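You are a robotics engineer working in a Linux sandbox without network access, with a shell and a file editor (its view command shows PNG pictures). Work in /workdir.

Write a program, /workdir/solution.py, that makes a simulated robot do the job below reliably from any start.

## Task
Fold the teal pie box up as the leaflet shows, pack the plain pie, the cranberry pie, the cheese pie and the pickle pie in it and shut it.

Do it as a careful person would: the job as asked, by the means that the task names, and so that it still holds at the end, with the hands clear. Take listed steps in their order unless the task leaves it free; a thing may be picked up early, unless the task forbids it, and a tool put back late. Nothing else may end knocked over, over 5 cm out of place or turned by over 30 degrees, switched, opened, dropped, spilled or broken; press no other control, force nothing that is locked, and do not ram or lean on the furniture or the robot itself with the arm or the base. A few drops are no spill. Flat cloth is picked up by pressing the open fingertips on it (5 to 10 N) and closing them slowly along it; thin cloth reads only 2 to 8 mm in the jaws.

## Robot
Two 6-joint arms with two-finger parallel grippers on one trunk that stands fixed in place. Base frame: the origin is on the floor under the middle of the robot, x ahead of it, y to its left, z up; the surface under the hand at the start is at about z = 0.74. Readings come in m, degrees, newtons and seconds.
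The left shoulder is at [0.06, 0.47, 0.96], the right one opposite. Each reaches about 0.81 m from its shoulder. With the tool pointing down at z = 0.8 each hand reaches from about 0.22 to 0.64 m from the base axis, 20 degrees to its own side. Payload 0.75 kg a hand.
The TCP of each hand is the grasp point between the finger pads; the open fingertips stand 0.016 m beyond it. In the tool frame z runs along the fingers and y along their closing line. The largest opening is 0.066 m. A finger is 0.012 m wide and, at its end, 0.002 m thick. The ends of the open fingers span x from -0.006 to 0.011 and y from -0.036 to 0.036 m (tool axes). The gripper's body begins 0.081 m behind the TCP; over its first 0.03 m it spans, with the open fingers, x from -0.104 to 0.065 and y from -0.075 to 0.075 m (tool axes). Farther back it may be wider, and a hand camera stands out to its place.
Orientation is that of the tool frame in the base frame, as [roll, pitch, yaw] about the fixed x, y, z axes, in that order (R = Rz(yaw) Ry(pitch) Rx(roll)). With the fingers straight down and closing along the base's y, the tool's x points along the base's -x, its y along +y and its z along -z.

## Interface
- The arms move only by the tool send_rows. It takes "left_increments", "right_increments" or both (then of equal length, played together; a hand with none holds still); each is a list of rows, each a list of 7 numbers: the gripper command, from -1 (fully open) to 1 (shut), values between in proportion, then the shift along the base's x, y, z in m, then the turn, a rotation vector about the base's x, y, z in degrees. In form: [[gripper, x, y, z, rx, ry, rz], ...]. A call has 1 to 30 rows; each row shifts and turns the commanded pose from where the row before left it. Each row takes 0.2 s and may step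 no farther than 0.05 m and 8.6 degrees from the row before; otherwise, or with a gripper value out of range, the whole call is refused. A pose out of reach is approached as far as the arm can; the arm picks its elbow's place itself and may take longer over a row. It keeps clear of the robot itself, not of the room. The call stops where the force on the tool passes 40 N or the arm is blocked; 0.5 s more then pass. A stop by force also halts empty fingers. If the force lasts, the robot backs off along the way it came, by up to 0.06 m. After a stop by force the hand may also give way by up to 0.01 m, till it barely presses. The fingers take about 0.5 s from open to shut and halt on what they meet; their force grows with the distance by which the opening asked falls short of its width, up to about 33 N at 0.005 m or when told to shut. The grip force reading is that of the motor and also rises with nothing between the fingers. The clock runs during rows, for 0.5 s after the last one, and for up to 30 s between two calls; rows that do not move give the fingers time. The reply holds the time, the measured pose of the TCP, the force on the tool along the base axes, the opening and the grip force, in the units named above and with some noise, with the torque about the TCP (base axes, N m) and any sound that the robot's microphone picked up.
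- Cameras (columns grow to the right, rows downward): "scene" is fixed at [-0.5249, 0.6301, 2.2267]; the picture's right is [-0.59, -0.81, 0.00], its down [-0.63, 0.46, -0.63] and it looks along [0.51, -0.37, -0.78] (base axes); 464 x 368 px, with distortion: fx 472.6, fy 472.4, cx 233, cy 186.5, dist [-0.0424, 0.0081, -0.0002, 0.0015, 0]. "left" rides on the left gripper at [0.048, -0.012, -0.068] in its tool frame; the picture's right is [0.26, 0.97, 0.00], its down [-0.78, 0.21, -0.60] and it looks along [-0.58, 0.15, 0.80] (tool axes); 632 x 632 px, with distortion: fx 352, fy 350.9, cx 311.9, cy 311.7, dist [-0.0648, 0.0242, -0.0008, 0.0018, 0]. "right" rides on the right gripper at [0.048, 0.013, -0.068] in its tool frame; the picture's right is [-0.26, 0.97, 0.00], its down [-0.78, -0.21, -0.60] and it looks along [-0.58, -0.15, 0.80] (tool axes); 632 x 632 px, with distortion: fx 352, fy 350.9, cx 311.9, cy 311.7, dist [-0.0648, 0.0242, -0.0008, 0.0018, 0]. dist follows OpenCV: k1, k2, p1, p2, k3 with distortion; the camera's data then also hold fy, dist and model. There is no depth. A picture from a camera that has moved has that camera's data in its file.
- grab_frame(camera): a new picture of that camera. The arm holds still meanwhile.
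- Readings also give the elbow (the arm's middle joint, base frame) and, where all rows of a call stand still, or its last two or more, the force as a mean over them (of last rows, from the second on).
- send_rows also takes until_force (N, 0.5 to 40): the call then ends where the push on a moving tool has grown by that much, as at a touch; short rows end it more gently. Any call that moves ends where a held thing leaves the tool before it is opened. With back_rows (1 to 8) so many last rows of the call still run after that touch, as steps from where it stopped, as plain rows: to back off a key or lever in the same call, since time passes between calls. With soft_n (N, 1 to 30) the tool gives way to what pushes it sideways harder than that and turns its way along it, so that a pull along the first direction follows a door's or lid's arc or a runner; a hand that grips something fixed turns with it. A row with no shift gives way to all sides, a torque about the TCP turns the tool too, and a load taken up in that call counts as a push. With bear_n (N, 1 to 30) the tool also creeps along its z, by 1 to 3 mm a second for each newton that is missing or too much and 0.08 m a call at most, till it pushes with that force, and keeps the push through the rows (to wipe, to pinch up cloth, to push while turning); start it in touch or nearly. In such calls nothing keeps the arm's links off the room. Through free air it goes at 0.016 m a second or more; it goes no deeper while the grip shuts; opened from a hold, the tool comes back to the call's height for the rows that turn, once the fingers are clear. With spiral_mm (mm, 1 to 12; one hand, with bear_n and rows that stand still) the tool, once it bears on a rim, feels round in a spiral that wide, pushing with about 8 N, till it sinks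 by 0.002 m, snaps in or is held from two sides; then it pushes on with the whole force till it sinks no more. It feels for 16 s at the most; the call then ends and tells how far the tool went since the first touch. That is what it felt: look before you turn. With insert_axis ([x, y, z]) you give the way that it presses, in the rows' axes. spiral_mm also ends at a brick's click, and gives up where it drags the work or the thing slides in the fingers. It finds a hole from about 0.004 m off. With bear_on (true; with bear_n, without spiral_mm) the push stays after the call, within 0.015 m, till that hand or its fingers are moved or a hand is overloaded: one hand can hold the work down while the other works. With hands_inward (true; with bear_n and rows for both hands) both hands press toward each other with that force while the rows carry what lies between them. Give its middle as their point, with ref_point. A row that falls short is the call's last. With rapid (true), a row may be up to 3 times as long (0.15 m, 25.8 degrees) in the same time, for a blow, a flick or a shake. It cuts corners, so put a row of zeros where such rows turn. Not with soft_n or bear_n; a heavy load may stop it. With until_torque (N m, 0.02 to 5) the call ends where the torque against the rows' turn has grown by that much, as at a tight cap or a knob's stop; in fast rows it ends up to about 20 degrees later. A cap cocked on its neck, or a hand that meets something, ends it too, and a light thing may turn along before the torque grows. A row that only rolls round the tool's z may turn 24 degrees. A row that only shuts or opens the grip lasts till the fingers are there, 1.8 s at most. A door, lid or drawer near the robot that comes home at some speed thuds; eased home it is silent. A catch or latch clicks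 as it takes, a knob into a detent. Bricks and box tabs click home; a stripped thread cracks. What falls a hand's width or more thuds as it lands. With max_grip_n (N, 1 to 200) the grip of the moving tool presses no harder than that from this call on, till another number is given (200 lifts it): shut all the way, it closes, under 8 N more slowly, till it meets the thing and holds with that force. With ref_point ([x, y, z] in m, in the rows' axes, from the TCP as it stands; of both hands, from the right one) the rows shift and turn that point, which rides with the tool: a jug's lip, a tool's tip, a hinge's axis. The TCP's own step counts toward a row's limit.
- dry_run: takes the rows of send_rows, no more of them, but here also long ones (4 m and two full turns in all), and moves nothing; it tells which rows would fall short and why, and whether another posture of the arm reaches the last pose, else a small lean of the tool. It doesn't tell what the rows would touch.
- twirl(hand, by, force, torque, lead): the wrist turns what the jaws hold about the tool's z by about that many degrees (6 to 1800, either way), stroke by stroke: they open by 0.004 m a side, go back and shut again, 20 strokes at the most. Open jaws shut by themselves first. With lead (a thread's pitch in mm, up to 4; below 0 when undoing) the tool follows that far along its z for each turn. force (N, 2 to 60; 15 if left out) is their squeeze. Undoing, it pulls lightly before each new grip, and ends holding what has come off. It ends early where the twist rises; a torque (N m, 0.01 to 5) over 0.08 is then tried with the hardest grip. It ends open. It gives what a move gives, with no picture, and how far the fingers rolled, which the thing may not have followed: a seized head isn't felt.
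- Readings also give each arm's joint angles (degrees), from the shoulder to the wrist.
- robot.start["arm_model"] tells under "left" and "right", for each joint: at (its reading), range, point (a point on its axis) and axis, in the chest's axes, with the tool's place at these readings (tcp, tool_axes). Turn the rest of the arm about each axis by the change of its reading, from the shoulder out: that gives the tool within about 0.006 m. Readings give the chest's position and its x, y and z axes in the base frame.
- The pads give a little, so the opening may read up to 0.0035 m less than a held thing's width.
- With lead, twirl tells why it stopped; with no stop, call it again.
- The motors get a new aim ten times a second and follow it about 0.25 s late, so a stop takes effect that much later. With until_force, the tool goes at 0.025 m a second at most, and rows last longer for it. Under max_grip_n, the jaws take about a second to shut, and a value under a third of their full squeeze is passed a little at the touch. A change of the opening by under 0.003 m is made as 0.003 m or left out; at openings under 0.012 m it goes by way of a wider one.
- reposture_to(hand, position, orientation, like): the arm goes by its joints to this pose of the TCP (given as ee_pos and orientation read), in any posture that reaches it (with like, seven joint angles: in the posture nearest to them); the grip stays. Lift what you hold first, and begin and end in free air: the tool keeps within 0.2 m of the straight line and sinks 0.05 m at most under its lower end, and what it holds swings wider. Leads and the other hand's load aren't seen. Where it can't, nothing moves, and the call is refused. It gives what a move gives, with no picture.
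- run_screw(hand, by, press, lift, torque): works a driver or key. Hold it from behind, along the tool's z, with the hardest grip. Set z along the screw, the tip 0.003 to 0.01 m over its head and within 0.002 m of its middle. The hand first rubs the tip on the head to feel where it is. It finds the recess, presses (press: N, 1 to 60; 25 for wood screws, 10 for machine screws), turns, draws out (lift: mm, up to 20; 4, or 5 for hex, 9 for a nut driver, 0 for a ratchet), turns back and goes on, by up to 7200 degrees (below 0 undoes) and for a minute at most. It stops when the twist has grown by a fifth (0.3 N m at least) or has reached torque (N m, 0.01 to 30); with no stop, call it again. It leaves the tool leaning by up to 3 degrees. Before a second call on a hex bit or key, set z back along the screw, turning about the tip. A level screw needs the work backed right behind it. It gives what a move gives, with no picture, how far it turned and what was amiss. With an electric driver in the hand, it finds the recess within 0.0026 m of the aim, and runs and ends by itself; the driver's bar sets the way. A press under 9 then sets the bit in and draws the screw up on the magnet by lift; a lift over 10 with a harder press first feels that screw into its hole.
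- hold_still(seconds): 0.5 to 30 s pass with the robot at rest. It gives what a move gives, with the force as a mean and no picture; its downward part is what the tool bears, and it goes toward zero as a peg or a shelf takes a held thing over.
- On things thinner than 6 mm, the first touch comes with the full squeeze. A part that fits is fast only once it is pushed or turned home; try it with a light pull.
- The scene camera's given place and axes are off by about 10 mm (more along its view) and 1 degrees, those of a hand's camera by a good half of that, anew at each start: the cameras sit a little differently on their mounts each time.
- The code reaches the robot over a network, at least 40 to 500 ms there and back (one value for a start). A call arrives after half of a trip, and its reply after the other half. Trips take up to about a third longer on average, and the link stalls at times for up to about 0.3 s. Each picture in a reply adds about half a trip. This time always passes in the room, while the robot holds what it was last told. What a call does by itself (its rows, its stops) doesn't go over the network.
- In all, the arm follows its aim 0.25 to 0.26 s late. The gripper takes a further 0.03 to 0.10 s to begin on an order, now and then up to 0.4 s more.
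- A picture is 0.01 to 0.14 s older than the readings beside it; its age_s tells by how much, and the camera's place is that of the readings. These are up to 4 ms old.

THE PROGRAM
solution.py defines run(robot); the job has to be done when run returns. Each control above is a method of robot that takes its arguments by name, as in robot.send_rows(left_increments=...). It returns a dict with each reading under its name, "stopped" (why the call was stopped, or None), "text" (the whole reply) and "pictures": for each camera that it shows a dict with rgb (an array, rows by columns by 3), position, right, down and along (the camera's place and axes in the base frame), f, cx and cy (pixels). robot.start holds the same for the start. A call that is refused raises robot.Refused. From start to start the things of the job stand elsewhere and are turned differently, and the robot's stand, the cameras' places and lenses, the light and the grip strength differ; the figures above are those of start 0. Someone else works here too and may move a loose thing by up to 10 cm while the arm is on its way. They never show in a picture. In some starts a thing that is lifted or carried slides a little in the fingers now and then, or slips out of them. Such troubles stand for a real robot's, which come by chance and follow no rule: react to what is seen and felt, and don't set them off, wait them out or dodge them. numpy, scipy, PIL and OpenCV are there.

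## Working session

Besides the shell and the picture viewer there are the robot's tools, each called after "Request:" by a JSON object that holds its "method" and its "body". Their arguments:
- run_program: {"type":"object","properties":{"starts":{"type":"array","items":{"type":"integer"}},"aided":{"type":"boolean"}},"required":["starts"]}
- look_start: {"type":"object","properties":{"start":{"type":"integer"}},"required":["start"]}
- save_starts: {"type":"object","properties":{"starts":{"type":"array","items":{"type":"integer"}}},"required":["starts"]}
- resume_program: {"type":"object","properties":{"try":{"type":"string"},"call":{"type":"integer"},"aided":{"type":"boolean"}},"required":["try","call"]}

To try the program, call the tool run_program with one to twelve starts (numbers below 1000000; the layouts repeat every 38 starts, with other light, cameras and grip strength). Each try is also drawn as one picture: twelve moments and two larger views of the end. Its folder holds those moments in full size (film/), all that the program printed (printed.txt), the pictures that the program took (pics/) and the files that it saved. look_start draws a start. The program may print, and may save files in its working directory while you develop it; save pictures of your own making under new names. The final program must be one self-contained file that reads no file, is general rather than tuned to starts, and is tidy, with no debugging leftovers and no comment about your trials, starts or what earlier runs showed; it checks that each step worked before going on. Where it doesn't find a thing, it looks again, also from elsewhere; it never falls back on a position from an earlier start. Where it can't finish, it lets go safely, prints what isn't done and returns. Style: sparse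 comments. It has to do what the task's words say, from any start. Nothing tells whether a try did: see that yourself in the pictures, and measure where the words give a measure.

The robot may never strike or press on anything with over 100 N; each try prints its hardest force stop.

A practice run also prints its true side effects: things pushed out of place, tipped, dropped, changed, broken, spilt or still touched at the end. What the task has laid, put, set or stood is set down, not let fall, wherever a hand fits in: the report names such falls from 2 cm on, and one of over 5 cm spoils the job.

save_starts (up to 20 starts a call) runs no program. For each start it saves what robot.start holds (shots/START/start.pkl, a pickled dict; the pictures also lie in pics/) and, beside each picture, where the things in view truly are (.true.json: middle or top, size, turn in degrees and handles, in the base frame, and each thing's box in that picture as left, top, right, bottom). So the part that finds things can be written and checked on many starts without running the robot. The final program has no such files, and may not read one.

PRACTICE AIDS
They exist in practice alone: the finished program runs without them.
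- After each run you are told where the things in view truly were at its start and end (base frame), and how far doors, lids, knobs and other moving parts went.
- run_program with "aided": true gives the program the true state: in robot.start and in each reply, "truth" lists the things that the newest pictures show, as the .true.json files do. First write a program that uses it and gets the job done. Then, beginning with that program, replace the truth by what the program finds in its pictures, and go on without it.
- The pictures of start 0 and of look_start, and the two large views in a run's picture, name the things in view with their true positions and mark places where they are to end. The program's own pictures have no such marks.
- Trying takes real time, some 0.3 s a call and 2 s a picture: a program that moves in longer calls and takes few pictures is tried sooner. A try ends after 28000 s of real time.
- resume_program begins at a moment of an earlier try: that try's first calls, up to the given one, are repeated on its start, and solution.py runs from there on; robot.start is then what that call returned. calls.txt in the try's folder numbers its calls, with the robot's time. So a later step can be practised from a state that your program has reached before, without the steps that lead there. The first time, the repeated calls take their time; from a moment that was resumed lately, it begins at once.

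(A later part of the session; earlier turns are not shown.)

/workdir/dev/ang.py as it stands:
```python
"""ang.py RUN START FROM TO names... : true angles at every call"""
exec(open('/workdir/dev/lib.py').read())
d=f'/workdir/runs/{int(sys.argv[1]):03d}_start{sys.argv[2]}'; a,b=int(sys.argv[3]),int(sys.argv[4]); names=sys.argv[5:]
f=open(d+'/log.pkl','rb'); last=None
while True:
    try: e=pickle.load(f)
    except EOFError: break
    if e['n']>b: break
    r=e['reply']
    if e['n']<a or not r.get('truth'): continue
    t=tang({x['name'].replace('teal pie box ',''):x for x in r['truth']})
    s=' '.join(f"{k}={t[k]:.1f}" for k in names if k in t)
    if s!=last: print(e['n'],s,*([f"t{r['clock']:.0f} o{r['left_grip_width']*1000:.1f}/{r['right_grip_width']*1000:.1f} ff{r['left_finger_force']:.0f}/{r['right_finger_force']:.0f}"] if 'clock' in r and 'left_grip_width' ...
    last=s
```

```bash
cd /workdir && cat src/30_vision.py src/35_find.py src/36_things.py
```

```text
# ---------------------------------------------------------------- pictures

class View:
    """An undistorted picture with the camera's pose."""

    def __init__(self, picture):
        rgb = np.ascontiguousarray(picture["rgb"][..., :3])
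        self.f, self.c = vec(picture["f"], picture.get("fy", picture["f"])), vec(picture["cx"], picture["cy"])
        K = np.array([[self.f[0], 0, self.c[0]], [0, self.f[1], self.c[1]], [0, 0, 1]])
        self.rgb = cv2.undistort(rgb, K, np.asarray(picture.get("dist", np.zeros(5)), float))
        axes = np.stack([picture["right"], picture["down"], picture["along"]], 1)
        self.T = pose(np.asarray(picture["position"]) * 1000, Rotation.from_matrix(axes).as_matrix())
        smooth = cv2.GaussianBlur(self.rgb.astype(np.float32), (0, 0), 0.7)
        grey = smooth.mean(-1)
        plain = (grey > np.percentile(grey, 70)) & (np.ptp(smooth, axis=-1) < 0.25 * grey) & (grey < 250)
        if plain.sum() > 3000:
            white = np.median(smooth[plain], 0)
            smooth *= white.mean() / white
        self.colour = smooth
        self.grey = smooth.mean(-1)
        self.chroma = (smooth[..., 1] + smooth[..., 2]) / 2 - smooth[..., 0]
        self.teal = self.chroma / (self.grey + 12)
        self.hidden = np.zeros(self.grey.shape, np.uint8)
        bare = (self.teal < 0.15) & (self.grey > 0.45 * np.percentile(self.grey, 90))
        self.card = ((self.teal > 0.28) & (self.grey > 35)).astype(np.float32) - bare

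    def hide(self, points, margin):
        """Marks what a convex thing covers."""
        points = points[(points - self.T[:3, 3]) @ self.T[:3, 2] > 8]
        if len(points) > 2:
            hull = cv2.convexHull(np.clip(self.project(points), -9000, 9000).astype(np.int32))
            cv2.fillPoly(self.hidden, [hull], 1)
            cv2.polylines(self.hidden, [hull], True, 1, 2 * margin)

    def project(self, P, T=None):
        p = apply(inv(self.T if T is None else T), P)
        return p[..., :2] / np.maximum(p[..., 2:], 1e-3) * self.f + self.c

    def rays(self, u, T=None):
        u = np.asarray(u, float)
        d = np.concatenate([(u - self.c) / self.f, np.ones_like(u[..., :1])], -1)
        return unit(d @ (self.T if T is None else T)[:3, :3].T)

    def on_plane(self, u, z):
        d = self.rays(u)
        return self.T[:3, 3] + d * ((z - self.T[2, 3]) / d[..., 2:])

    def inside(self, u, margin=3):
        return ((u > margin) & (u < vec(*self.grey.shape[::-1]) - 1 - margin)).all(-1)


def sample(image, u):
    return map_coordinates(image, [u[..., 1], u[..., 0]], order=1, mode="nearest")


def visible_edges(view, T, frames, wanted=True):
    """The points at which a camera at T sees teal end: place, pixel, outward normal, panel and whether the teal stops there."""
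    F = frames[EDGE_OWNER]
    P = np.einsum("nij,nj->ni", F[:, :3, :3], EDGE_POINTS) + F[:, :3, 3]
    out, up = np.einsum("nij,nj->ni", F[:, :3, :3], EDGE_NORMALS), F[:, :3, 2]
    u = view.project(P, T)
    keep = view.inside(u, 8) & ((P - T[:3, 3]) @ T[:3, 2] > 25) & wanted
    keep[keep] = sample(view.hidden, u[keep]) == 0
    P, out, up, owner, cut = (np.concatenate([a[keep], a[keep]]) for a in (P, out, up, EDGE_OWNER, EDGE_CUT))
    up[:len(up) // 2] *= -1
    P = P + up * CARD / 2
    u, sight = view.project(P, T), unit(T[:3, 3] - P)
    n = unit(view.project(P + np.cross(up, out), T) - u)[:, ::-1] * [1, -1]
    width = ((view.project(P - up * CARD, T) - u) * n).sum(1)
    front = (sight * up).sum(1) > 0.05
    rim = cut & ((sight * out).sum(1) > 0) & (np.abs(width) > np.where(front, 1.8, 3.0))
    n *= np.sign(np.where(rim, width, ((view.project(P + out, T) - u) * n).sum(1)))[:, None]
    P, u, n, owner, rim = (a[front | rim] for a in (P, u, n, owner, rim))
    depth = np.linalg.norm(P - T[:3, 3], axis=1)
    near, far, own, within = first_hit(frames, T[:3, 3], view.rays(np.vstack([u + n * k for k in (2.5, 7, -1, -3.5)]), T)).reshape(4, -1)
    clear = (near > depth + 8) & (np.isinf(near) == np.isinf(far)) & (far > depth + 8)
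    keep = (own > depth - 5) & np.isfinite(own + within) & (clear | rim & (near > depth - 3))
    return P[keep], u[keep], n[keep], owner[keep], (np.isinf(near) | rim)[keep]


def find_edges(view, u, n, free, reach):
    """How many pixels along its normal each edge really lies, and how far that is to be trusted."""
    k = np.arange(-reach - 3, reach + 3.01, 0.5)
    S = u[:, None] + n[:, None] * k[None, :, None]
    chroma, teal, grey = sample(view.chroma, S), sample(view.teal, S), sample(view.grey, S)
    seen = view.inside(S, 4) & (sample(view.hidden, S) == 0)
    card_within = teal[:, 1:-11] > 0.25
    drop = (chroma[:, 4:-8] - chroma[:, 8:-4]) / (chroma[:, 1:-11].clip(0) + 12)
    outer = drop.clip(0, 0.7) * (card_within & (np.minimum(teal[:, 9:-3], teal[:, 12:]) < 0.55 * teal[:, 1:-11]))
    step = np.abs(grey[:, 7:-5] - grey[:, 5:-7]) / (grey[:, 6:-6] + 20)
    inner = 4 * step * (card_within & (teal[:, 11:-1] > 0.25))
    profile = np.where(free[:, None], chroma[:, 4:-8] - chroma[:, 8:-4], step)
    peak = (profile >= np.roll(profile, 1, 1)) & (profile >= np.roll(profile, -1, 1))
    score = np.where(free[:, None], outer, inner) * peak * seen[:, :-12] * seen[:, 12:] / (1 + (k[6:-6] / (reach + 2)) ** 2)
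    i, j = np.arange(len(u)), score.argmax(1)
    found = (score[i, j] > 0.12) & (j > 0) & (j < score.shape[1] - 1)
    j = np.clip(j, 1, score.shape[1] - 2)
    a, b, c = (profile[i, j + d] for d in (-1, 0, 1))
    offset = k[6:-6][j] + 0.5 * np.clip(0.5 * (a - c) / np.minimum(a - 2 * b + c, -1e-6), -1, 1)
    return offset, found * np.where(free, 1.0, 0.2)


def fit_carton(views, carton, camera_sd=(3.0, 1.0), place_sd=(5.0, 3.0), angle_sd=None, reaches=(24, 16, 10, 6, 4, 3, 3)):
    """Fits the carton, and each camera's pose, to the edges in the pictures. Returns the carton, the poses and details."""
    angle_sd = angle_sd or {}
    sd = np.r_[place_sd[0], place_sd[0], place_sd[1], [angle_sd.get(c, 0.05) for c in CREASES],
               np.tile(np.repeat(camera_sd, 3), len(views))]
    m = 3 + len(CREASES)
    x = np.zeros(len(sd))

    def state():
        c = carton.bent({name: carton.angles[name] + d for name, d in zip(CREASES, x[3:m])})
        c.T = pose(c.T[:3, 3] + [x[0], x[1], 0], rot(Z * x[2]) @ c.T[:3, :3])
        return c, [pose(v.T[:3, 3] + d[:3], rot(d[3:]) @ v.T[:3, :3]) for v, d in zip(views, x[m:].reshape(-1, 6))]

    for reach in reaches:
        now, cameras = state()
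        by_name = now.frames()
        frames = np.array(list(by_name.values()))
        axes = np.array([by_name[c][:3, :3] @ PANELS[c][2] for c in CREASES])
        pivots = np.array([apply(by_name[c], vec(*PANELS[c][1], 0)) for c in CREASES])
        rows = []
        for i, (view, T) in enumerate(zip(views, cameras)):
            P, u, n, owner, free = visible_edges(view, T, frames)
            offset, weight = find_edges(view, u, n, free, reach)
            p = apply(inv(T), P)
            g = n * view.f / p[:, 2:]
            g = np.c_[g, -(g * p[:, :2]).sum(1) / p[:, 2]] @ T[:3, :3].T
            J = np.zeros((len(P), len(x)))
            J[:, :2], J[:, 2] = g[:, :2], np.radians(np.cross(P - now.T[:3, 3], g)[:, 2])
            J[:, 3:m] = np.radians((np.cross(axes, P[:, None] - pivots) * g[:, None]).sum(-1)) * MOVED_BY[owner]
            J[:, m + 6 * i:m + 6 * i + 6] = -np.c_[g, np.radians(np.cross(P - T[:3, 3], g))]
            rows.append((J, offset, weight, owner, free))
        J, offset, weight, owner, free = (np.concatenate(a) for a in zip(*rows))
        dx, scale = np.zeros(len(x)), 0.25 * reach + 0.3
        for width in (3 * scale, 1.5 * scale, scale, scale):
            w = weight / (1 + ((offset - J @ dx) / width) ** 2) ** 2 / (2.5 * scale) ** 2
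            H = J.T @ (J * w[:, None]) + np.diag(sd ** -2.0)
            dx = np.linalg.solve(H, J.T @ (w * offset) - x / sd ** 2)
        x += dx
    good = (weight > 0) & (np.abs(offset - J @ dx) < 1.5)
    cov = np.linalg.inv(H)
    now, cameras = state()
    return now, cameras, {
        "hits": int(good.sum()), "found": int((weight > 0).sum()), "sought": len(weight), "cov": cov,
        "share": good[free].sum() / max(free.sum(), 1), "free": int(free.sum()),
        "crease_hits": dict(zip(CREASES, MOVED_BY[owner[good]].sum(0))),
        "angle_sd": dict(zip(CREASES, np.sqrt(np.diag(cov))[3:m])),
    }


def cover_score(view, T, frames):
    """The teal less the bare table that the panels would cover in a picture, in hundreds of pixels."""
    mask = np.zeros(view.card[::4, ::4].shape, np.uint8)
    for F, outline in zip(frames, OUTLINES):
        P = outline @ F[:3, :2].T + F[:3, 3]
        if ((P - T[:3, 3]) @ T[:3, 2]).min() > 10:
            cv2.fillPoly(mask, [np.round(view.project(P, T) * 4).astype(np.int32)], 1, shift=4)
    return view.card[::4, ::4][mask > view.hidden[::4, ::4]].sum() * 0.16


def likeness(views, cameras, carton, crease):
    """How well the panels that a crease carries match the pictures."""
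    frames, score = np.array(list(carton.frames().values())), 0.0
    for view, T in zip(views, cameras):
        _, u, n, _, free = visible_edges(view, T, frames, MOVED_BY[EDGE_OWNER, CREASES.index(crease)])
        offset, weight = find_edges(view, u, n, free, 5)
        score += (weight * (1 - (offset / 7) ** 2)).sum() - 0.35 * free.sum() + 0.5 * cover_score(view, T, frames)
    return score


def guesses(now, crease, doubts, thorough):
    """Angles to try for a crease; where it carries a parallel one that is in doubt too, pairs of angles."""
    (low, high), found = doubts[crease], []
    for child in doubts:
        if PANELS[child][0] == crease and PANELS[child][2] @ PANELS[crease][2] > 0.9:
            pairs = lattice(np.arange(low, high + 1, 9.0), np.arange(0, 200, 4.0)) if thorough and crease != "ridge" else \
                vec(now[crease], now[crease] + now[child]) + np.arange(-30, 31, 4.0)[:, None] * [1, 0]
            found += [{crease: a, child: both - a} for a, both in pairs
                      if low <= a <= high and doubts[child][0] <= both - a <= doubts[child][1]]
    return found + [{crease: a} for a in [now[crease], *np.arange(low, high + 1, 3.0)]]


def measure(views, carton, doubts):
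    """Fits the carton after seeking the angle of each doubtful crease within its range. Returns the carton and details."""
    slack = {name: 4.0 if abs(angle) > 1 or name in doubts else 0.3 for name, angle in carton.angles.items()}
    fitted, cameras, _ = fit_carton(views, carton, (1.5, 0.4), (8.0, 4.0), slack | dict.fromkeys(doubts, 12.0), WIDE_SEARCH)
    fitted = fitted.bent({name: carton.angles[name] for name in doubts})
    for thorough in (True, False):
        for crease in doubts:
            fitted = max(map(fitted.bent, guesses(fitted.angles, crease, doubts, thorough)),
                         key=lambda shape: likeness(views, cameras, shape, crease))
        fitted, cameras, info = fit_carton(views, fitted, (1.5, 0.4), (4.0, 2.0), slack, (10, 8, 6, 4, 3, 3))
    return fitted, info


def search_carton(views, carton):
    """The place within some 12 cm at which the carton's shape covers the most teal."""
    for step, turn, count in ((24.0, 12.0, 5), (7.0, 3.0, 2)):
        ks = np.arange(-count, count + 1)
        frames = np.array(list(carton.frames().values()))
        moves = [pose((x, y, 0)) @ about(carton.T[:3, 3], Z * yaw) for x, y, yaw in lattice(ks * step, ks * step, np.arange(-3, 4) * turn)]
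        carton = carton.moved(max(moves, key=lambda M: sum(cover_score(v, v.T, M @ frames) for v in views)) @ carton.T)
    return carton
# ---------------------------------------------------------------- finding the fingers and the blank

TIP_X, TIP_Z, TIP_WIDTH, TIP_THICK, MAX_OPEN = 3.1, 16.0, 9.6, 2.6, 66.0
NOMINAL_MOUNT = {"left": pose((47.3, -12.7, -67.6), rot((-31.15, -23.98, 72.44))),
                 "right": pose((47.3, 12.6, -67.2), rot((-25.66, -33.37, 100.8)))}
MOUNT_SD = vec(4.0, 4.0, 5.5, 0.4, 0.4, 0.4)


def _finger_lines():
    a, b = TIP_X - TIP_WIDTH / 2, TIP_X + TIP_WIDTH / 2
    lines = ((vec(b, 35.35, TIP_Z), vec(0.206, 0.425, -1), np.arange(2, 36, 2.0)),
             (vec(a, 32.73, TIP_Z), vec(-0.362, 0.101, -1), np.arange(2, 50, 2.0)),
             (vec(a, 32.73, TIP_Z), X, np.arange(1.5, 8.6, 0.5)))
    both = [((p + d * k) * [1, s, 1], d * [1, s, 1]) for s in (-1, 1) for p, d, ks in lines for k in ks]
    return np.array([p for p, _ in both]), np.array([d for _, d in both])


FINGER_POINTS, FINGER_WAYS = _finger_lines()


def mounted(hand, d):
    return pose(NOMINAL_MOUNT[hand][:3, 3] + d[:3], rot(d[3:]) @ NOMINAL_MOUNT[hand][:3, :3])


def fit_mount(hand, views):
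    """The camera's offset on its hand from the outline of the open fingers, with its information matrix."""
    P = FINGER_POINTS
    core = np.c_[P[:, 0] * 0 + TIP_X, np.sign(P[:, 1]) * (34 + (18 - P[:, 2]) * 0.25), P[:, 2] - 2]
    darkest = np.max([v.grey for v in views], 0)
    view = views[0]

    def outline(d):
        T = mounted(hand, d)
        u = view.project(P, T)
        n = unit(view.project(P + 0.1 * FINGER_WAYS, T) - u)[:, ::-1] * [1, -1]
        return u, n * np.sign(((u - view.project(core, T)) * n).sum(1))[:, None]

    shade, n = np.log(cv2.GaussianBlur(darkest, (0, 0), 2.5) + 10), outline(np.zeros(6))[1]
    steps = np.arange(-16, 16.1, 1.0)
    shifts = np.stack(np.meshgrid(steps, steps, steps[::2]), -1).reshape(-1, 3)
    u = view.project(P[::3] - shifts[:, None], NOMINAL_MOUNT[hand])
    contrast = np.minimum(sample(shade, u + 3 * n[::3]) - sample(shade, u - 3 * n[::3]), 0.8).mean(1)
    d = np.r_[shifts[contrast.argmax()], 0, 0, 0]
    for reach in (8, 5, 3, 3):
        u, n = outline(d)
        k = np.arange(-reach - 4, reach + 4.01, 0.5)
        g = sample(darkest, u[:, None] + n[:, None] * k[None, :, None])
        rise = (g[:, 9:-7] - g[:, 7:-9]) * (g[:, :-16] < 0.6 * g[:, 16:])
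        peak = rise * (rise > 0.6 * rise.max(1, keepdims=True))
        offset = (peak * k[8:-8]).sum(1) / (peak.sum(1) + 1e-6)
        found = (rise.max(1) > 8) & view.inside(u, 10)
        J = np.stack([((outline(d + 0.01 * e)[0] - u) * n).sum(1) / 0.01 for e in np.eye(6)], 1)
        step, scale = np.zeros(6), 0.15 * reach
        for _ in range(4):
            w = found / (1 + ((offset - J @ step) / scale) ** 2) / (3 * scale) ** 2
            H = J.T @ (J * w[:, None]) + np.diag(MOUNT_SD ** -2.0)
            step = np.linalg.solve(H, J.T @ (w * offset) - d / MOUNT_SD ** 2)
        d = d + step
    if (found & (np.abs(offset - J @ step) < 0.7)).mean() < 0.6:
        return np.zeros(6), np.diag(MOUNT_SD ** -2.0)
    return d, np.linalg.inv(np.linalg.inv(H) + np.diag(vec(0.2, 0.2, 0.4, 0.05, 0.05, 0.05) ** 2))


CELL = 5.0
GRID = np.stack(np.meshgrid(np.arange(-50, 850, CELL), np.arange(-500, 750, CELL), [TABLE + CARD], indexing="ij"), -1)[:, :, 0]


def table_map(view):
    """The table seen from above: 1 where it is teal, -1 where it is bare, 0 where the picture does not tell."""
    u = view.project(GRID)
    seen = view.inside(u) & ((GRID - view.T[:3, 3]) @ view.T[:3, 2] > 30)
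    return seen * sample(view.card, u)


def near_edge(view):
    """The least x at which a picture shows the table."""
    seen = (table_map(view)[:, 50:170] != 0).mean(1)
    near = GRID[:, 0, 0] < 380
    return GRID[near & (seen < 0.4 * seen.max()), 0, 0].max(initial=0) + 2 * CELL


def blank_guesses(evidence, yaws, count):
    """The best places of the flat blank in a table map, as (score, x, y, yaw)."""
    half, found = 76, []
    for yaw in yaws:
        shape = np.zeros((2 * half + 1,) * 2, np.uint8)
        for outline in OUTLINES:
            corners = (outline - [0, 80]) @ rot(Z * yaw)[:2, :2].T / CELL + half
            cv2.fillPoly(shape, [np.round(corners[:, ::-1] * 8).astype(np.int32)], 1, shift=3)
        kernel = 2.0 * shape - cv2.dilate(shape, np.ones((9, 9), np.uint8))
        score = cv2.filter2D(evidence, -1, kernel.astype(np.float32), borderType=cv2.BORDER_CONSTANT)
        i = np.unravel_index(score.argmax(), score.shape)
        found.append((score[i], *(GRID[i] - rot(Z * yaw) @ vec(0, 80, 0))[:2], yaw))
    best = []
    for guess in sorted(found, reverse=True):
        if all(abs(wrap(guess[3] - other[3])) > 20 for other in best):
            best.append(guess)
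    return best[:count]


WIDE_SEARCH = (44, 34, 24, 16, 10, 6, 4, 3, 3)


def sight_blank(view, yaws, count=1):
    """The camera's pose relative to the flat blank, with the details of the fit; None if the blank is not made out."""
    fits = []
    for _, x, y, yaw in blank_guesses(table_map(view), yaws, count):
        carton, (T,), info = fit_carton([view], Carton(x, y, yaw), (15.0, 4.0), (0.01, 0.01), reaches=WIDE_SEARCH)
        fits.append((info["hits"], inv(carton.T) @ T, carton, info))
    hits, relative, carton, info = max(fits, key=lambda f: f[0])
    return (relative, carton, info) if hits > 70 and hits > 0.8 * info["found"] else None
# ---------------------------------------------------------------- finding the leaflet and the pies

LEAFLET_LEAN = 29.5
# The teal drawings on the leaflet: across, up, half width, half height.
DRAWINGS = np.array([(154, 224, 43, 18), (54, 234, 40, 16), (-46, 234, 40, 16), (-149, 234, 43, 16), (153, 148, 41, 19), (54, 147, 42, 16),
                     (-43, 143, 25, 26), (-141, 142, 25, 30), (154, 58, 42, 27), (28, 58, 53, 34), (-123, 54, 40, 38)], float)
PIE_RADIUS, PIE_HEIGHT, PIE_TOP = 25.5, 32.0, TABLE + 35
PIES = ("plain", "cranberry", "cheese", "pickle")
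TOPPINGS = np.array([(0.3, -0.45, 0.2), (0.85, 0.0, -0.5), (0.12, -0.45, 0.25), (0.3, -0.22, -0.65)])  # log r/g, log b/g, log brightness


def ring(count):
    angles = np.arange(count) * 360 / count
    return np.stack([cos(angles), sin(angles), 0 * angles], 1)


def shown(view, P):
    """Pixels of points, and whether the picture shows them."""
    u = view.project(P)
    seen = view.inside(u) & ((P - view.T[:3, 3]) @ view.T[:3, 2] > 30)
    return u, seen & (pick(view.hidden, u) == 0)


def pick(image, u):
    return image[np.clip(u[..., 1] + 0.5, 0, image.shape[0] - 1).astype(int), np.clip(u[..., 0] + 0.5, 0, image.shape[1] - 1).astype(int)]


def spread(places, points):
    """The points of a thing on the table for each of its places (x, y, yaw)."""
    c, s = cos(places[:, 2:]), sin(places[:, 2:])
    x, y, z = points.T
    return np.stack([places[:, :1] + c * x - s * y, places[:, 1:2] + s * x + c * y, TABLE + z + 0 * c], -1)


def find_leaflet(views):
    """The pose of the middle of the leaflet's foot; None if it is not made out."""
    flat = np.array([np.c_[np.zeros(8), d[:2] + k * ring(8)[:, :2] * d[2:]] for d in DRAWINGS for k in (0.55, 1.3)])
    points = flat.reshape(-1, 3) @ rot(Y * LEAFLET_LEAN).T

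    def scores(places):
        total = 0
        for view in views:
            u, seen = shown(view, spread(places, points))
            ink = (pick(view.teal, u) / 0.18).clip(0, 1)
            ink, paper = (np.where(seen, a, 0).reshape(len(places), -1, 2, 8).mean(-1) for a in (ink, (1 - ink) * (pick(view.grey, u) > 70)))
            total = total + (ink[..., 0] * paper[..., 1]).sum(1)
        return total

    places = lattice(np.arange(430, 850, 14.0), np.arange(-200, 480, 14.0), np.arange(-28, 29, 7.0))
    best = places[np.concatenate([scores(part) for part in np.array_split(places, 12)]).argmax()]
    for step in (4, 1.5):
        places = best + lattice(*[np.arange(-3, 4)] * 3) * [step, step, step / 3]
        best, score = places[scores(places).argmax()], scores(places).max()
    return pose((*best[:2], TABLE), rot(Z * best[2])) if score > 3.5 else None


def leaflet_blocks(T):
    return [block(T @ pose(R=rot(Y * LEAFLET_LEAN)), (-3, -214, 0), (60, 214, 312)), block(T, (60, -214, 0), (200, 214, 100))]


def tray_block(tops):
    """The tray under the pies, which stand on it in a square."""
    middle = vec(*tops.mean(0)[:2], TABLE)
    corners = (tops - middle)[:, :2] @ [1, 1j]
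    if np.ptp(np.abs(corners)) > 12:
        return block(pose(middle), (-140, -140, 0), (140, 140, 5))
    return block(pose(middle, rot(Z * (np.angle((corners ** 4).sum(), deg=True) / 4 + 45))), (-97, -97, 0), (97, 97, 5))


def warmth(view):
    return (view.colour[..., 0] - view.colour[..., 2]) / (view.grey + 15)


PIE_RIMS = np.vstack([ring(40) * (PIE_RADIUS - 1.2), ring(40) * (PIE_RADIUS - 3) - Z * (PIE_HEIGHT - 3)])


def pie_outline(view, p):
    """Points on the edge of a pie as the camera sees it, with their pixels and outward normals."""
    P = p + PIE_RIMS
    u = view.project(P)
    order = cv2.convexHull(u.astype(np.float32), returnPoints=False).ravel()
    P, u = P[order], u[order]
    n = unit(np.roll(u, -1, 0) - np.roll(u, 1, 0))[:, ::-1] * [1, -1]
    return P, u, n * np.sign(((u - u.mean(0)) * n).sum(1))[:, None]


def fit_pie(view, p, level_sd=0.1):
    """The middle of a pie's top from its outline, and the share of the outline that was found."""
    warm, level = cv2.GaussianBlur(warmth(view), (0, 0), 1).clip(0, 0.5), p[2]
    prior = np.diag([0.1, 0.1, 30 / level_sd ** 2])
    for reach in (9, 5, 3):
        P, u, n = pie_outline(view, p)
        J = np.stack([((view.project(P + e) - u) * n).sum(1) for e in (X, Y, Z)], 1)
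        scale = np.linalg.norm(J[:, :2], axis=1).mean()
        k = np.linspace(-reach, reach, 31) * scale
        S = u[:, None] + n[:, None] * k[:, None]
        drop = sample(warm, S - n[:, None] * 2) - sample(warm, S + n[:, None] * 2)
        drop *= view.inside(S, 6) & (pick(view.hidden, S) == 0)
        offset, found, step = k[drop.argmax(1)], drop.max(1) > 0.12, np.zeros(3)
        for _ in range(4):
            w = found / (1 + ((offset - J @ step) / (0.4 * reach * scale)) ** 2)
            step = np.linalg.solve(J.T @ (J * w[:, None]) + prior, J.T @ (w * offset) - prior @ Z * (p[2] - level))
        p = p + step
    return p, (found & (np.abs(offset - J @ step) < 2.2 * scale)).mean()


def topping(view, p):
    """How unlike each of the four kinds a pie's top is."""
    top, rim = (sample3(view.colour, view.project(p - Z * 2 + np.vstack([ring(24) * r for r in radii]))) for radii in ((4, 8, 12), (21.5,)))
    r, g, b = top.mean(0) + 3
    return np.linalg.norm(vec(np.log(r / g), np.log(b / g), np.log(top.mean() / np.median(rim.mean(1)))) - TOPPINGS, axis=1) ** 2


def sample3(image, u):
    return np.stack([sample(image[..., i], u) for i in range(3)], -1)


def find_pies(view, around, reach=230.0, level=PIE_TOP):
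    """The pies that a picture shows near a point, each as the middle of its top and its unlikeness to each kind."""
    axis = np.arange(-reach, reach + 1, 3.0)
    grid = lattice(around[0] + axis, around[1] + axis, [level]).reshape(len(axis), -1, 3)
    u, seen = shown(view, grid)
    warm = np.where(seen, (pick(warmth(view), u) > 0.3) - 0.5, 0).astype(np.float32)
    r = np.hypot(*np.meshgrid(*[np.arange(-14, 15) * 3.0] * 2))
    rim, outside = (r > 10) & (r < 24), (r > 29) & (r < 40)
    score = cv2.filter2D(warm, -1, (rim / rim.sum() - 0.6 * outside / outside.sum()).astype(np.float32))
    pies = []
    while score.max() > 0.42 and len(pies) < 6:
        guess = grid[np.unravel_index(score.argmax(), score.shape)]
        score[np.linalg.norm(grid - guess, axis=-1) < 42] = 0
        p, share = fit_pie(view, guess)
        if share > 0.4:
            pies.append((p, topping(view, p)))
    return pies
```

```bash
cd /workdir && cat dev/build.py dev/exp/util.py dev/exp/full.py dev/off.py; sed -n 1,60p dev/calls.py
```

```text
"""build.py [EXP [RUN:CKPT]]"""
import sys, glob, base64, pickle
parts=[open(f).read() for f in sorted(glob.glob('/workdir/src/*.py'))]
if len(sys.argv)>1:
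    res=''
    if len(sys.argv)>2:
        r,name=sys.argv[2].split(':'); f=glob.glob(f'/workdir/runs/{r if "_" in r else "%03d_*"%int(r)}')[0]
        if name.isdigit():
            L=open(f+'/log.pkl','rb')
            while (e:=pickle.load(L))['n']!=int(name): pass
            b=e['note']['state']
        else: b=open(f+f'/ck_{name}.pkl','rb').read()
        res=base64.b64encode(b).decode()
        print('resume',f,'call',pickle.loads(b)['n'])
    parts.append(f'RESUME="{res}"\n'+open('/workdir/dev/devlog.py').read()); parts.append(open('/workdir/dev/exp/util.py').read()); parts.append(open(f'/workdir/dev/exp/{sys.argv[1]}.py').read())
open('/workdir/solution.py','w').write('\n\n'.join(p.rstrip('\n')+'\n' for p in parts))
compile(open('/workdir/solution.py').read(),'solution.py','exec')
import time as _t, traceback as _tb
def lagof(c,h): return inv(c.box.T)[:3,:3]@c[h].lag
I=lambda v:np.round(v).astype(int).tolist()
def desc(c,plan):
    if plan is None: return print('no plan')
    s=plan.stops(c.box); T=inv(c.box.T)@s[1].T; Q=c.joints_along(plan.hand,s); hold=plan.hold
    print(f'PLAN {plan.cost:.2f} {plan.hand[0]}{plan.finger:+d} at {I(T[:3,3])} z {I(T[:3,2]*100)} y {I(T[:3,1]*100)} ease {-1 if Q is None else ease(Q).min():.0f}', '' if hold is None or isinstance(hold,Plan) else f'hold {I(hold[:2,3])}')
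def truths(c):
    t=c.robot.truth; return {k:t[n]['now'] for k,n in TNAME.items() if n in t and t[n]['n']==c.robot.n}
class Dev(Job):
    verbose=False
    def say(c,*a): print(c.robot.n,*a,flush=True)
    def inspect(c,hand,doubts,least=1):
        n=c.robot.n; c.robot.tag=('inspect',doubts)
        try: super().inspect(hand,doubts,least)
        finally: c.robot.tag=None
        t=truths(c); a=c.box.angles
        c.say('SEE',hand[0],I(c.box.T[:2,3]),round(c.box.yaw),' '.join(f'{k}={a[k]:.0f}/{t.get(k,np.nan):.0f}'+'!'*int(abs(a[k]-t.get(k,a[k]))>4.5) for k in CREASES if k in doubts and k not in c.fixed or abs(a[k]-t.get(k,a[k]))>4.5),'||',tangles(c,doubts))
    def observe(c,hand,view=None):
        T=c.box.T; c.robot.tag=('observe',)
        try: super().observe(hand,view)
        finally: c.robot.tag=None
        d=inv(T)@c.box.T
        if np.linalg.norm(d[:2,3])>4 or abs(d[1,0])>0.035: c.say('  moved',hand[0],d[:2,3],round(atan(d[1,0],d[0,0]),1),tangles(c))
    def pause(c,s):
        if s:
            h=next((h for h in HANDS if h in c.holding),None) or 'left'; w=c.other(h); c.look('scene'); c.say('  peak',tangles(c),'lag',lagof(c,w))
        super().pause(s)
    def drive(c,hand,stops,**k):
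        ok=super().drive(hand,stops,**k)
        if not ok or k.get('follow'): c.look('scene'); c.say('  drive',ok,'lag',lagof(c,hand),tangles(c))
        return ok
    def take_up(c,plan): print(c.robot.n,end=' '); desc(c,plan); super().take_up(plan)
    def recover(c,doubts): c.say('RECOVER',_tb.format_exc().splitlines()[-1][:150]); super().recover(doubts)
    def slide_box(c,T): c.say('SLIDE to',I(T[:2,3]),round(atan(T[1,0],T[0,0]))); return super().slide_box(T)
    def work(c,what,*a):
        c.say('==',what); super().work(what,*a)
    def carry(c,plan,kind,slot):
        p=lambda:I(np.array(c.robot.truth[kind+' pie']['centre'])*1000) if kind+' pie' in c.robot.truth else None
        c.say('CARRY',kind,I(c.pies[kind]),p())
        try: super().carry(plan,kind,slot)
        except Astray as e: c.say('  astray',e); raise
def tr(c,cam,tag=''):
    c.look(cam); print(c.robot.n,tag,'||',tangles(c))
def job(robot,first=0,last=99):
    t0=_t.time(); c=begin(robot,Dev)
    for i,(name,step) in enumerate(c.steps()):
        if first<=i<=last:
            try: step()
            except Exception as e:
                c.say('FAILED',name,repr(e)); 
                if not isinstance(e,Trouble): print(*_tb.format_exc().splitlines()[-7:-1],sep='\n')
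                break
            ckpt(c,f's{i}')
    else: c.say('DONE')
    c.withdraw(); c.look('scene'); _LAST.clear(); c.say('END',tangles(c),f'real {_t.time()-t0:.0f}')
    return c
def run(robot): job(robot)
"""offline planning test: loads a checkpoint without a robot"""
exec(open('/workdir/dev/lib.py').read())
import base64,time
_p=print
def offline(ck):
    global RESUME,print
    r,name=ck.split(':'); d=_g.glob(f'/workdir/runs/{r if "_" in r else "%03d_*"%int(r)}')[0]
    if name.isdigit():
        L=open(d+'/log.pkl','rb')
        while (e:=pickle.load(L))['n']!=int(name): pass
        b=e['note']['state']
    else: b=open(d+f'/ck_{name}.pkl','rb').read()
    RESUME=base64.b64encode(b).decode(); os.chdir('/tmp')
    exec(open('/workdir/dev/devlog.py').read(),globals()); exec(open('/workdir/dev/exp/util.py').read(),globals()); print=_p
    class R: start=dict(pickle.load(open(f'/workdir/shots/27/start.pkl','rb')),clock=0); Refused=Exception
    c=begin(R(),Dev); c.last_views={h:View(R.start['pictures'][h]) for h in HANDS}; return c
"""calls.py RUN START FROM TO : tips in the believed box frame, goal-tip lag and force"""
exec(open('/workdir/dev/lib.py').read())
np.set_printoptions(precision=0,suppress=True)
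d=f'/workdir/runs/{int(sys.argv[1]):03d}_start{sys.argv[2]}'; a,b=int(sys.argv[3]),int(sys.argv[4]); hands=sys.argv[5:] or HANDS
f=open(d+'/log.pkl','rb'); I=lambda v:' '.join(f'{x:.0f}' for x in v)
while True:
    try: e=pickle.load(f)
    except EOFError: break
    if e['n']>b: break
    if e['n']<a or 'left_ee_pos' not in e['reply']: continue
    st=pickle.loads(e['note']['state']); B=inv(st['box'][0]); out=[]
    for h in hands:
        A=Arm(h,e['reply']); j=A.joints,A.opening,A.force; A.__dict__.update(st['arms'][h]); A.joints,A.opening,A.force=j
        if np.abs(A.aimed-PARK).max()>1: out.append(f"{h[0]} tip {I(apply(B,A.tip(A.finger)))} o{A.opening:.0f} xz{A.T[2,0]*100:.0f},{A.T[2,1]*100:.0f} lag {I(B[:3,:3]@A.lag)} push {I(B[:3,:3]@A.push)} F {I(B[:3,:3]@A.force)}")
    print(e["n"]," | ".join(out),(e["reply"]["stopped"] or "")[:60])
```

```bash
cd /workdir && cp -r src /tmp/src_ctx12 && python3 dev/calls.py 75 5 298 330 | cut -c1-250; python3 dev/ang.py 75 5 298 340 front ridge inner side+ side- fear+ fear- | cut -c1-200; sed -n '/^3[12][0-9]/p' runs/075_start5/calls.txt | cut -c1-220
```

```text
299 l tip 1 46 6 o66 xz45,-0 lag -1 -1 -2 push 0 0 -22 F -0 -1 31 | r tip -31 -158 104 o42 xz-20,-24 lag -1 -0 2 push 0 0 0 F 1 0 3 
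300 l tip 1 46 6 o66 xz45,-0 lag -1 -1 -2 push 0 0 -22 F 0 -1 32 | r tip -0 -168 90 o42 xz0,-38 lag 0 0 1 push 0 0 0 F 1 2 2 
302 l tip 3 46 6 o66 xz45,-0 lag -1 -1 -2 push 0 0 -22 F 0 -0 32 | r tip -1 -128 65 o42 xz-0,-38 lag 1 0 0 push 0 0 0 F 0 0 2 
303 l tip 3 46 6 o66 xz45,-0 lag -1 -1 -2 push 0 0 -22 F -0 -1 31 | r tip 1 -120 65 o42 xz0,-38 lag -1 0 -0 push 0 0 0 F -3 -5 2 
304 l tip 3 46 6 o66 xz45,-0 lag -1 -1 -2 push -0 -0 -22 F 5 -3 32 | r tip 2 -103 70 o42 xz1,-38 lag -2 -1 -1 push 0 1 0 F -3 -6 1 
305 l tip 3 46 7 o66 xz45,-0 lag -1 -1 -2 push -0 -1 -22 F 3 -3 33 | r tip 2 -87 70 o42 xz0,-38 lag -2 -1 -1 push 0 2 -0 F -3 -5 1 
306 l tip 3 46 7 o66 xz45,-0 lag -1 -1 -2 push -0 -1 -22 F 1 -0 33 | r tip 1 -71 66 o42 xz0,-38 lag -1 -1 -1 push 0 3 -1 F -2 -7 1 
307 l tip 3 46 7 o66 xz45,-0 lag -1 -1 -2 push 0 -2 -22 F 3 -0 33 | r tip 1 -68 61 o42 xz1,-38 lag -1 -1 -1 push -0 4 -7 F -0 -3 5 
308 l tip 3 46 7 o66 xz45,-0 lag -1 -1 -2 push 0 -1 -22 F 2 1 31 | r tip 1 -65 57 o42 xz1,-38 lag -1 -1 -2 push -0 3 -7 F -1 -5 5 
309 l tip 3 46 7 o66 xz45,-1 lag -1 -1 -2 push -0 -1 -22 F 3 -2 32 | r tip 1 -67 52 o31 xz1,-37 lag -1 1 -1 push 0 1 -8 F -1 -4 6 
310 l tip 3 46 7 o66 xz45,-1 lag -1 -1 -2 push 0 0 -22 F 3 -2 32 | r tip 1 -67 48 o31 xz0,-37 lag -1 2 -1 push 0 0 -8 F -1 -3 7 
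311 l tip 3 46 7 o66 xz45,-1 lag -1 -1 -2 push 0 0 -22 F 3 -3 32 | r tip 1 -67 43 o31 xz0,-30 lag -1 2 -1 push 0 0 -7 F -2 -4 6 
312 l tip 3 47 7 o66 xz45,-1 lag -1 -1 -2 push 0 0 -22 F 3 -3 31 | r tip 1 -65 40 o30 xz0,-24 lag -1 1 -4 push 0 0 -6 F -3 -6 9 
313 l tip 3 47 7 o66 xz45,-1 lag -1 -1 -2 push 0 0 -22 F 3 -4 30 | r tip 2 -63 33 o30 xz0,-18 lag -2 -1 -5 push 0 0 -5 F -3 -6 9 
314 l tip 3 47 7 o66 xz46,-0 lag -1 -1 -2 push 0 0 -22 F -2 1 5 | r tip 3 -66 27 o27 xz0,-12 lag -3 -1 -5 push 0 0 -4 F -1 -0 2 stopped in row 3 (right hand): the held thing left the tool;
315 l tip 3 47 7 o66 xz44,-0 lag -1 -1 -2 push 0 0 -22 F -5 2 22 | r tip 2 -66 23 o27 xz1,-11 lag -2 -1 -2 push 0 0 -4 F -2 -5 7 
316 l tip 3 47 7 o66 xz44,-0 lag -1 -1 -2 push 0 0 -22 F -4 2 21 | r tip 2 -67 17 o25 xz1,-1 lag -2 -1 -5 push 0 0 0 F -4 -7 8 
317 l tip 3 47 7 o66 xz44,-0 lag -1 -1 -2 push 0 0 -22 F -4 3 22 | r tip 3 -71 16 o21 xz1,-1 lag -3 -2 -6 push 0 0 0 F 4 9 2 
318 l tip 3 47 7 o66 xz44,-0 lag -1 -1 -2 push 0 0 -22 F -4 1 22 | r tip 2 -74 16 o19 xz1,-3 lag -2 -5 -5 push 0 0 0 F 5 12 -1 
319 l tip 3 47 7 o66 xz44,-0 lag -1 -1 -2 push 0 0 -22 F -1 1 24 | r tip 2 -74 17 o18 xz1,-3 lag -2 -5 -5 push 0 0 0 F -1 -5 0 
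320 l tip 3 47 7 o66 xz44,-0 lag -1 -1 -2 push 0 0 -22 F -1 1 24 | r tip 2 -74 17 o18 xz1,-2 lag -2 -5 -6 push 0 0 0 F -3 -5 1 
321 l tip 3 47 7 o66 xz44,-0 lag -1 -1 -2 push 0 0 -22 F -1 1 24 | r tip 2 -74 17 o17 xz1,-2 lag -2 -5 -6 push 0 0 0 F -2 -4 1 
322 l tip 3 47 7 o66 xz44,-0 lag -1 -1 -2 push 0 0 -22 F -0 1 23 | r tip 1 -74 15 o20 xz1,19 lag -1 -4 -6 push 0 0 0 F -3 -6 6 
323 l tip 3 46 7 o66 xz44,-0 lag -1 -0 -2 push 0 0 -22 F 0 -0 22 | r tip -2 -80 13 o13 xz-0,-8 lag 2 -1 -2 push 0 0 0 F 2 4 -1 
324 l tip 3 46 7 o66 xz44,-0 lag -1 -1 -2 push 0 0 -22 F -2 2 2 | r tip -2 -84 13 o10 xz-0,-7 lag 2 0 -2 push 0 0 0 F -1 -1 3 stopped in row 4 (left hand): the force on the tool passed i
325 l tip 3 47 7 o66 xz44,-0 lag 0 -0 1 push 0 0 -22 F 4 -4 20 | r tip -2 -78 62 o27 xz-0,-7 lag -0 -0 2 push 0 0 0 F 0 -0 -4 
326 l tip 2 45 49 o66 xz44,-0 lag 1 1 3 push 0 0 0 F 1 -0 -3 | r tip -1 -78 62 o27 xz-0,-7 lag -1 -0 1 push 0 0 0 F -0 -1 -0 
327 l tip 2 46 49 o66 xz44,-0 lag 1 1 3 push 0 0 0 F 3 -2 -1 | r tip 74 -465 326 o27 xz-23,-7 lag -1 -0 3 push 0 0 0 F 4 1 1 
328 l tip 1 46 49 o66 xz44,-0 lag 1 1 3 push 0 0 0 F 2 -1 -2 
329 l tip 1 46 49 o66 xz44,-0 lag 1 1 3 push 0 0 0 F 2 -1 -0 
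330 l tip -81 -100 147 o66 xz-29,-21 lag 0 1 2 push 0 0 0 F -3 7 -1 
298 front=53.1 ridge=36.7 inner=3.3 side+=85.5 side-=85.3 fear+=84.0 fear-=83.9
299 front=53.0 ridge=36.7 inner=3.3 side+=85.5 side-=85.3 fear+=84.0 fear-=83.9 t814 o65.7/41.8 ff0/0
301 front=53.0 ridge=36.7 inner=3.3 side+=85.5 side-=85.3
303 front=53.3 ridge=36.7 inner=3.3 side+=85.5 side-=85.3 t821 o65.7/41.8 ff0/0
304 front=67.8 ridge=38.2 inner=3.3 side+=84.7 side-=85.3 t823 o65.7/41.8 ff0/0
305 front=80.1 ridge=39.4 inner=3.3 side+=84.6 side-=85.3 t825 o65.7/41.8 ff0/0
306 front=90.7 ridge=45.9 inner=4.7 side+=84.7 side-=85.3 t826 o65.7/41.8 ff0/0
307 front=89.9 ridge=57.7 inner=7.4 side+=85.1 side-=85.6 t828 o65.7/42.2 ff0/1
308 front=90.1 ridge=64.9 inner=9.0 side+=85.8 side-=86.2 t829 o65.7/42.2 ff0/1
309 front=86.9 ridge=77.1 inner=10.9 side+=86.8 side-=87.1 t830 o65.7/30.7 ff0/1
310 front=85.9 ridge=87.3 inner=11.1 side+=88.4 side-=88.4 t831 o65.7/30.7 ff0/2
311 front=86.5 ridge=96.1 inner=11.6 side+=89.7 side-=89.7 t832 o65.7/30.7 ff0/1
312 front=87.4 ridge=98.0 inner=16.7 side+=90.1 side-=90.2 t833 o65.7/30.4 ff0/0
313 front=87.8 ridge=98.1 inner=27.2 side+=90.3 side-=90.3 t834 o65.7/30.4 ff0/1
314 front=88.2 ridge=97.6 inner=42.1 side+=90.3 side-=90.3 t835 o65.7/27.3 ff0/3
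315 front=88.3 ridge=97.8 inner=46.7 side+=90.3 side-=90.3 t836 o65.7/27.0 ff0/2
316 front=88.5 ridge=97.8 inner=55.3 side+=90.3 side-=90.3 t838 o65.7/25.1 ff0/3
317 front=88.6 ridge=96.5 inner=61.9 side+=90.3 side-=90.3 t838 o65.7/21.1 ff0/15
318 front=88.5 ridge=88.2 inner=74.1 side+=90.2 side-=90.3 t841 o65.7/18.6 ff0/22
319 front=88.5 ridge=87.8 inner=74.7 side+=90.0 side-=90.3 t844 o65.7/18.3 ff0/29
320 front=88.5 ridge=86.2 inner=77.3 side+=89.8 side-=90.3 t848 o65.7/17.7 ff0/29
321 front=88.6 ridge=84.9 inner=79.1 side+=89.6 side-=90.3 t851 o65.7/17.4 ff0/29
322 front=90.6 ridge=78.2 inner=86.6 side+=89.5 side-=90.2 t857 o65.7/20.5 ff0/15
323 front=89.2 ridge=72.0 inner=100.8 side+=89.4 side-=90.2 t861 o66.0/12.7 ff0/29
324 front=89.8 ridge=69.7 inner=108.5 side+=89.4 side-=90.2 t863 o66.0/9.6 ff0/29
325 front=89.7 ridge=69.8 inner=108.2 side+=89.4 side-=90.2 t866 o66.0/27.3 ff0/0
326 front=89.7 ridge=69.9 inner=107.9 side+=89.4 side-=90.2 t869 o66.0/27.3 ff0/0
331 front=89.7 ridge=69.9 inner=107.9 side+=89.4 side-=90.2 fear-=89.6
334 front=89.7 ridge=69.9 inner=107.9 side+=89.4 side-=90.2
310 830.9 s send_rows
311 831.9 s send_rows
312 832.9 s send_rows
313 833.9 s send_rows
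314 835.4 s send_rows
315 836.3 s send_rows
316 837.5 s send_rows
317 838.5 s send_rows
318 840.7 s send_rows
319 844.1 s send_rows
320 847.7 s send_rows
321 851.1 s send_rows
322 857.0 s send_rows
323 861.0 s send_rows
324 862.6 s send_rows
325 866.0 s send_rows
326 869.0 s send_rows
327 875.3 s send_rows
328 877.3 s send_rows
329 878.5 s send_rows
```

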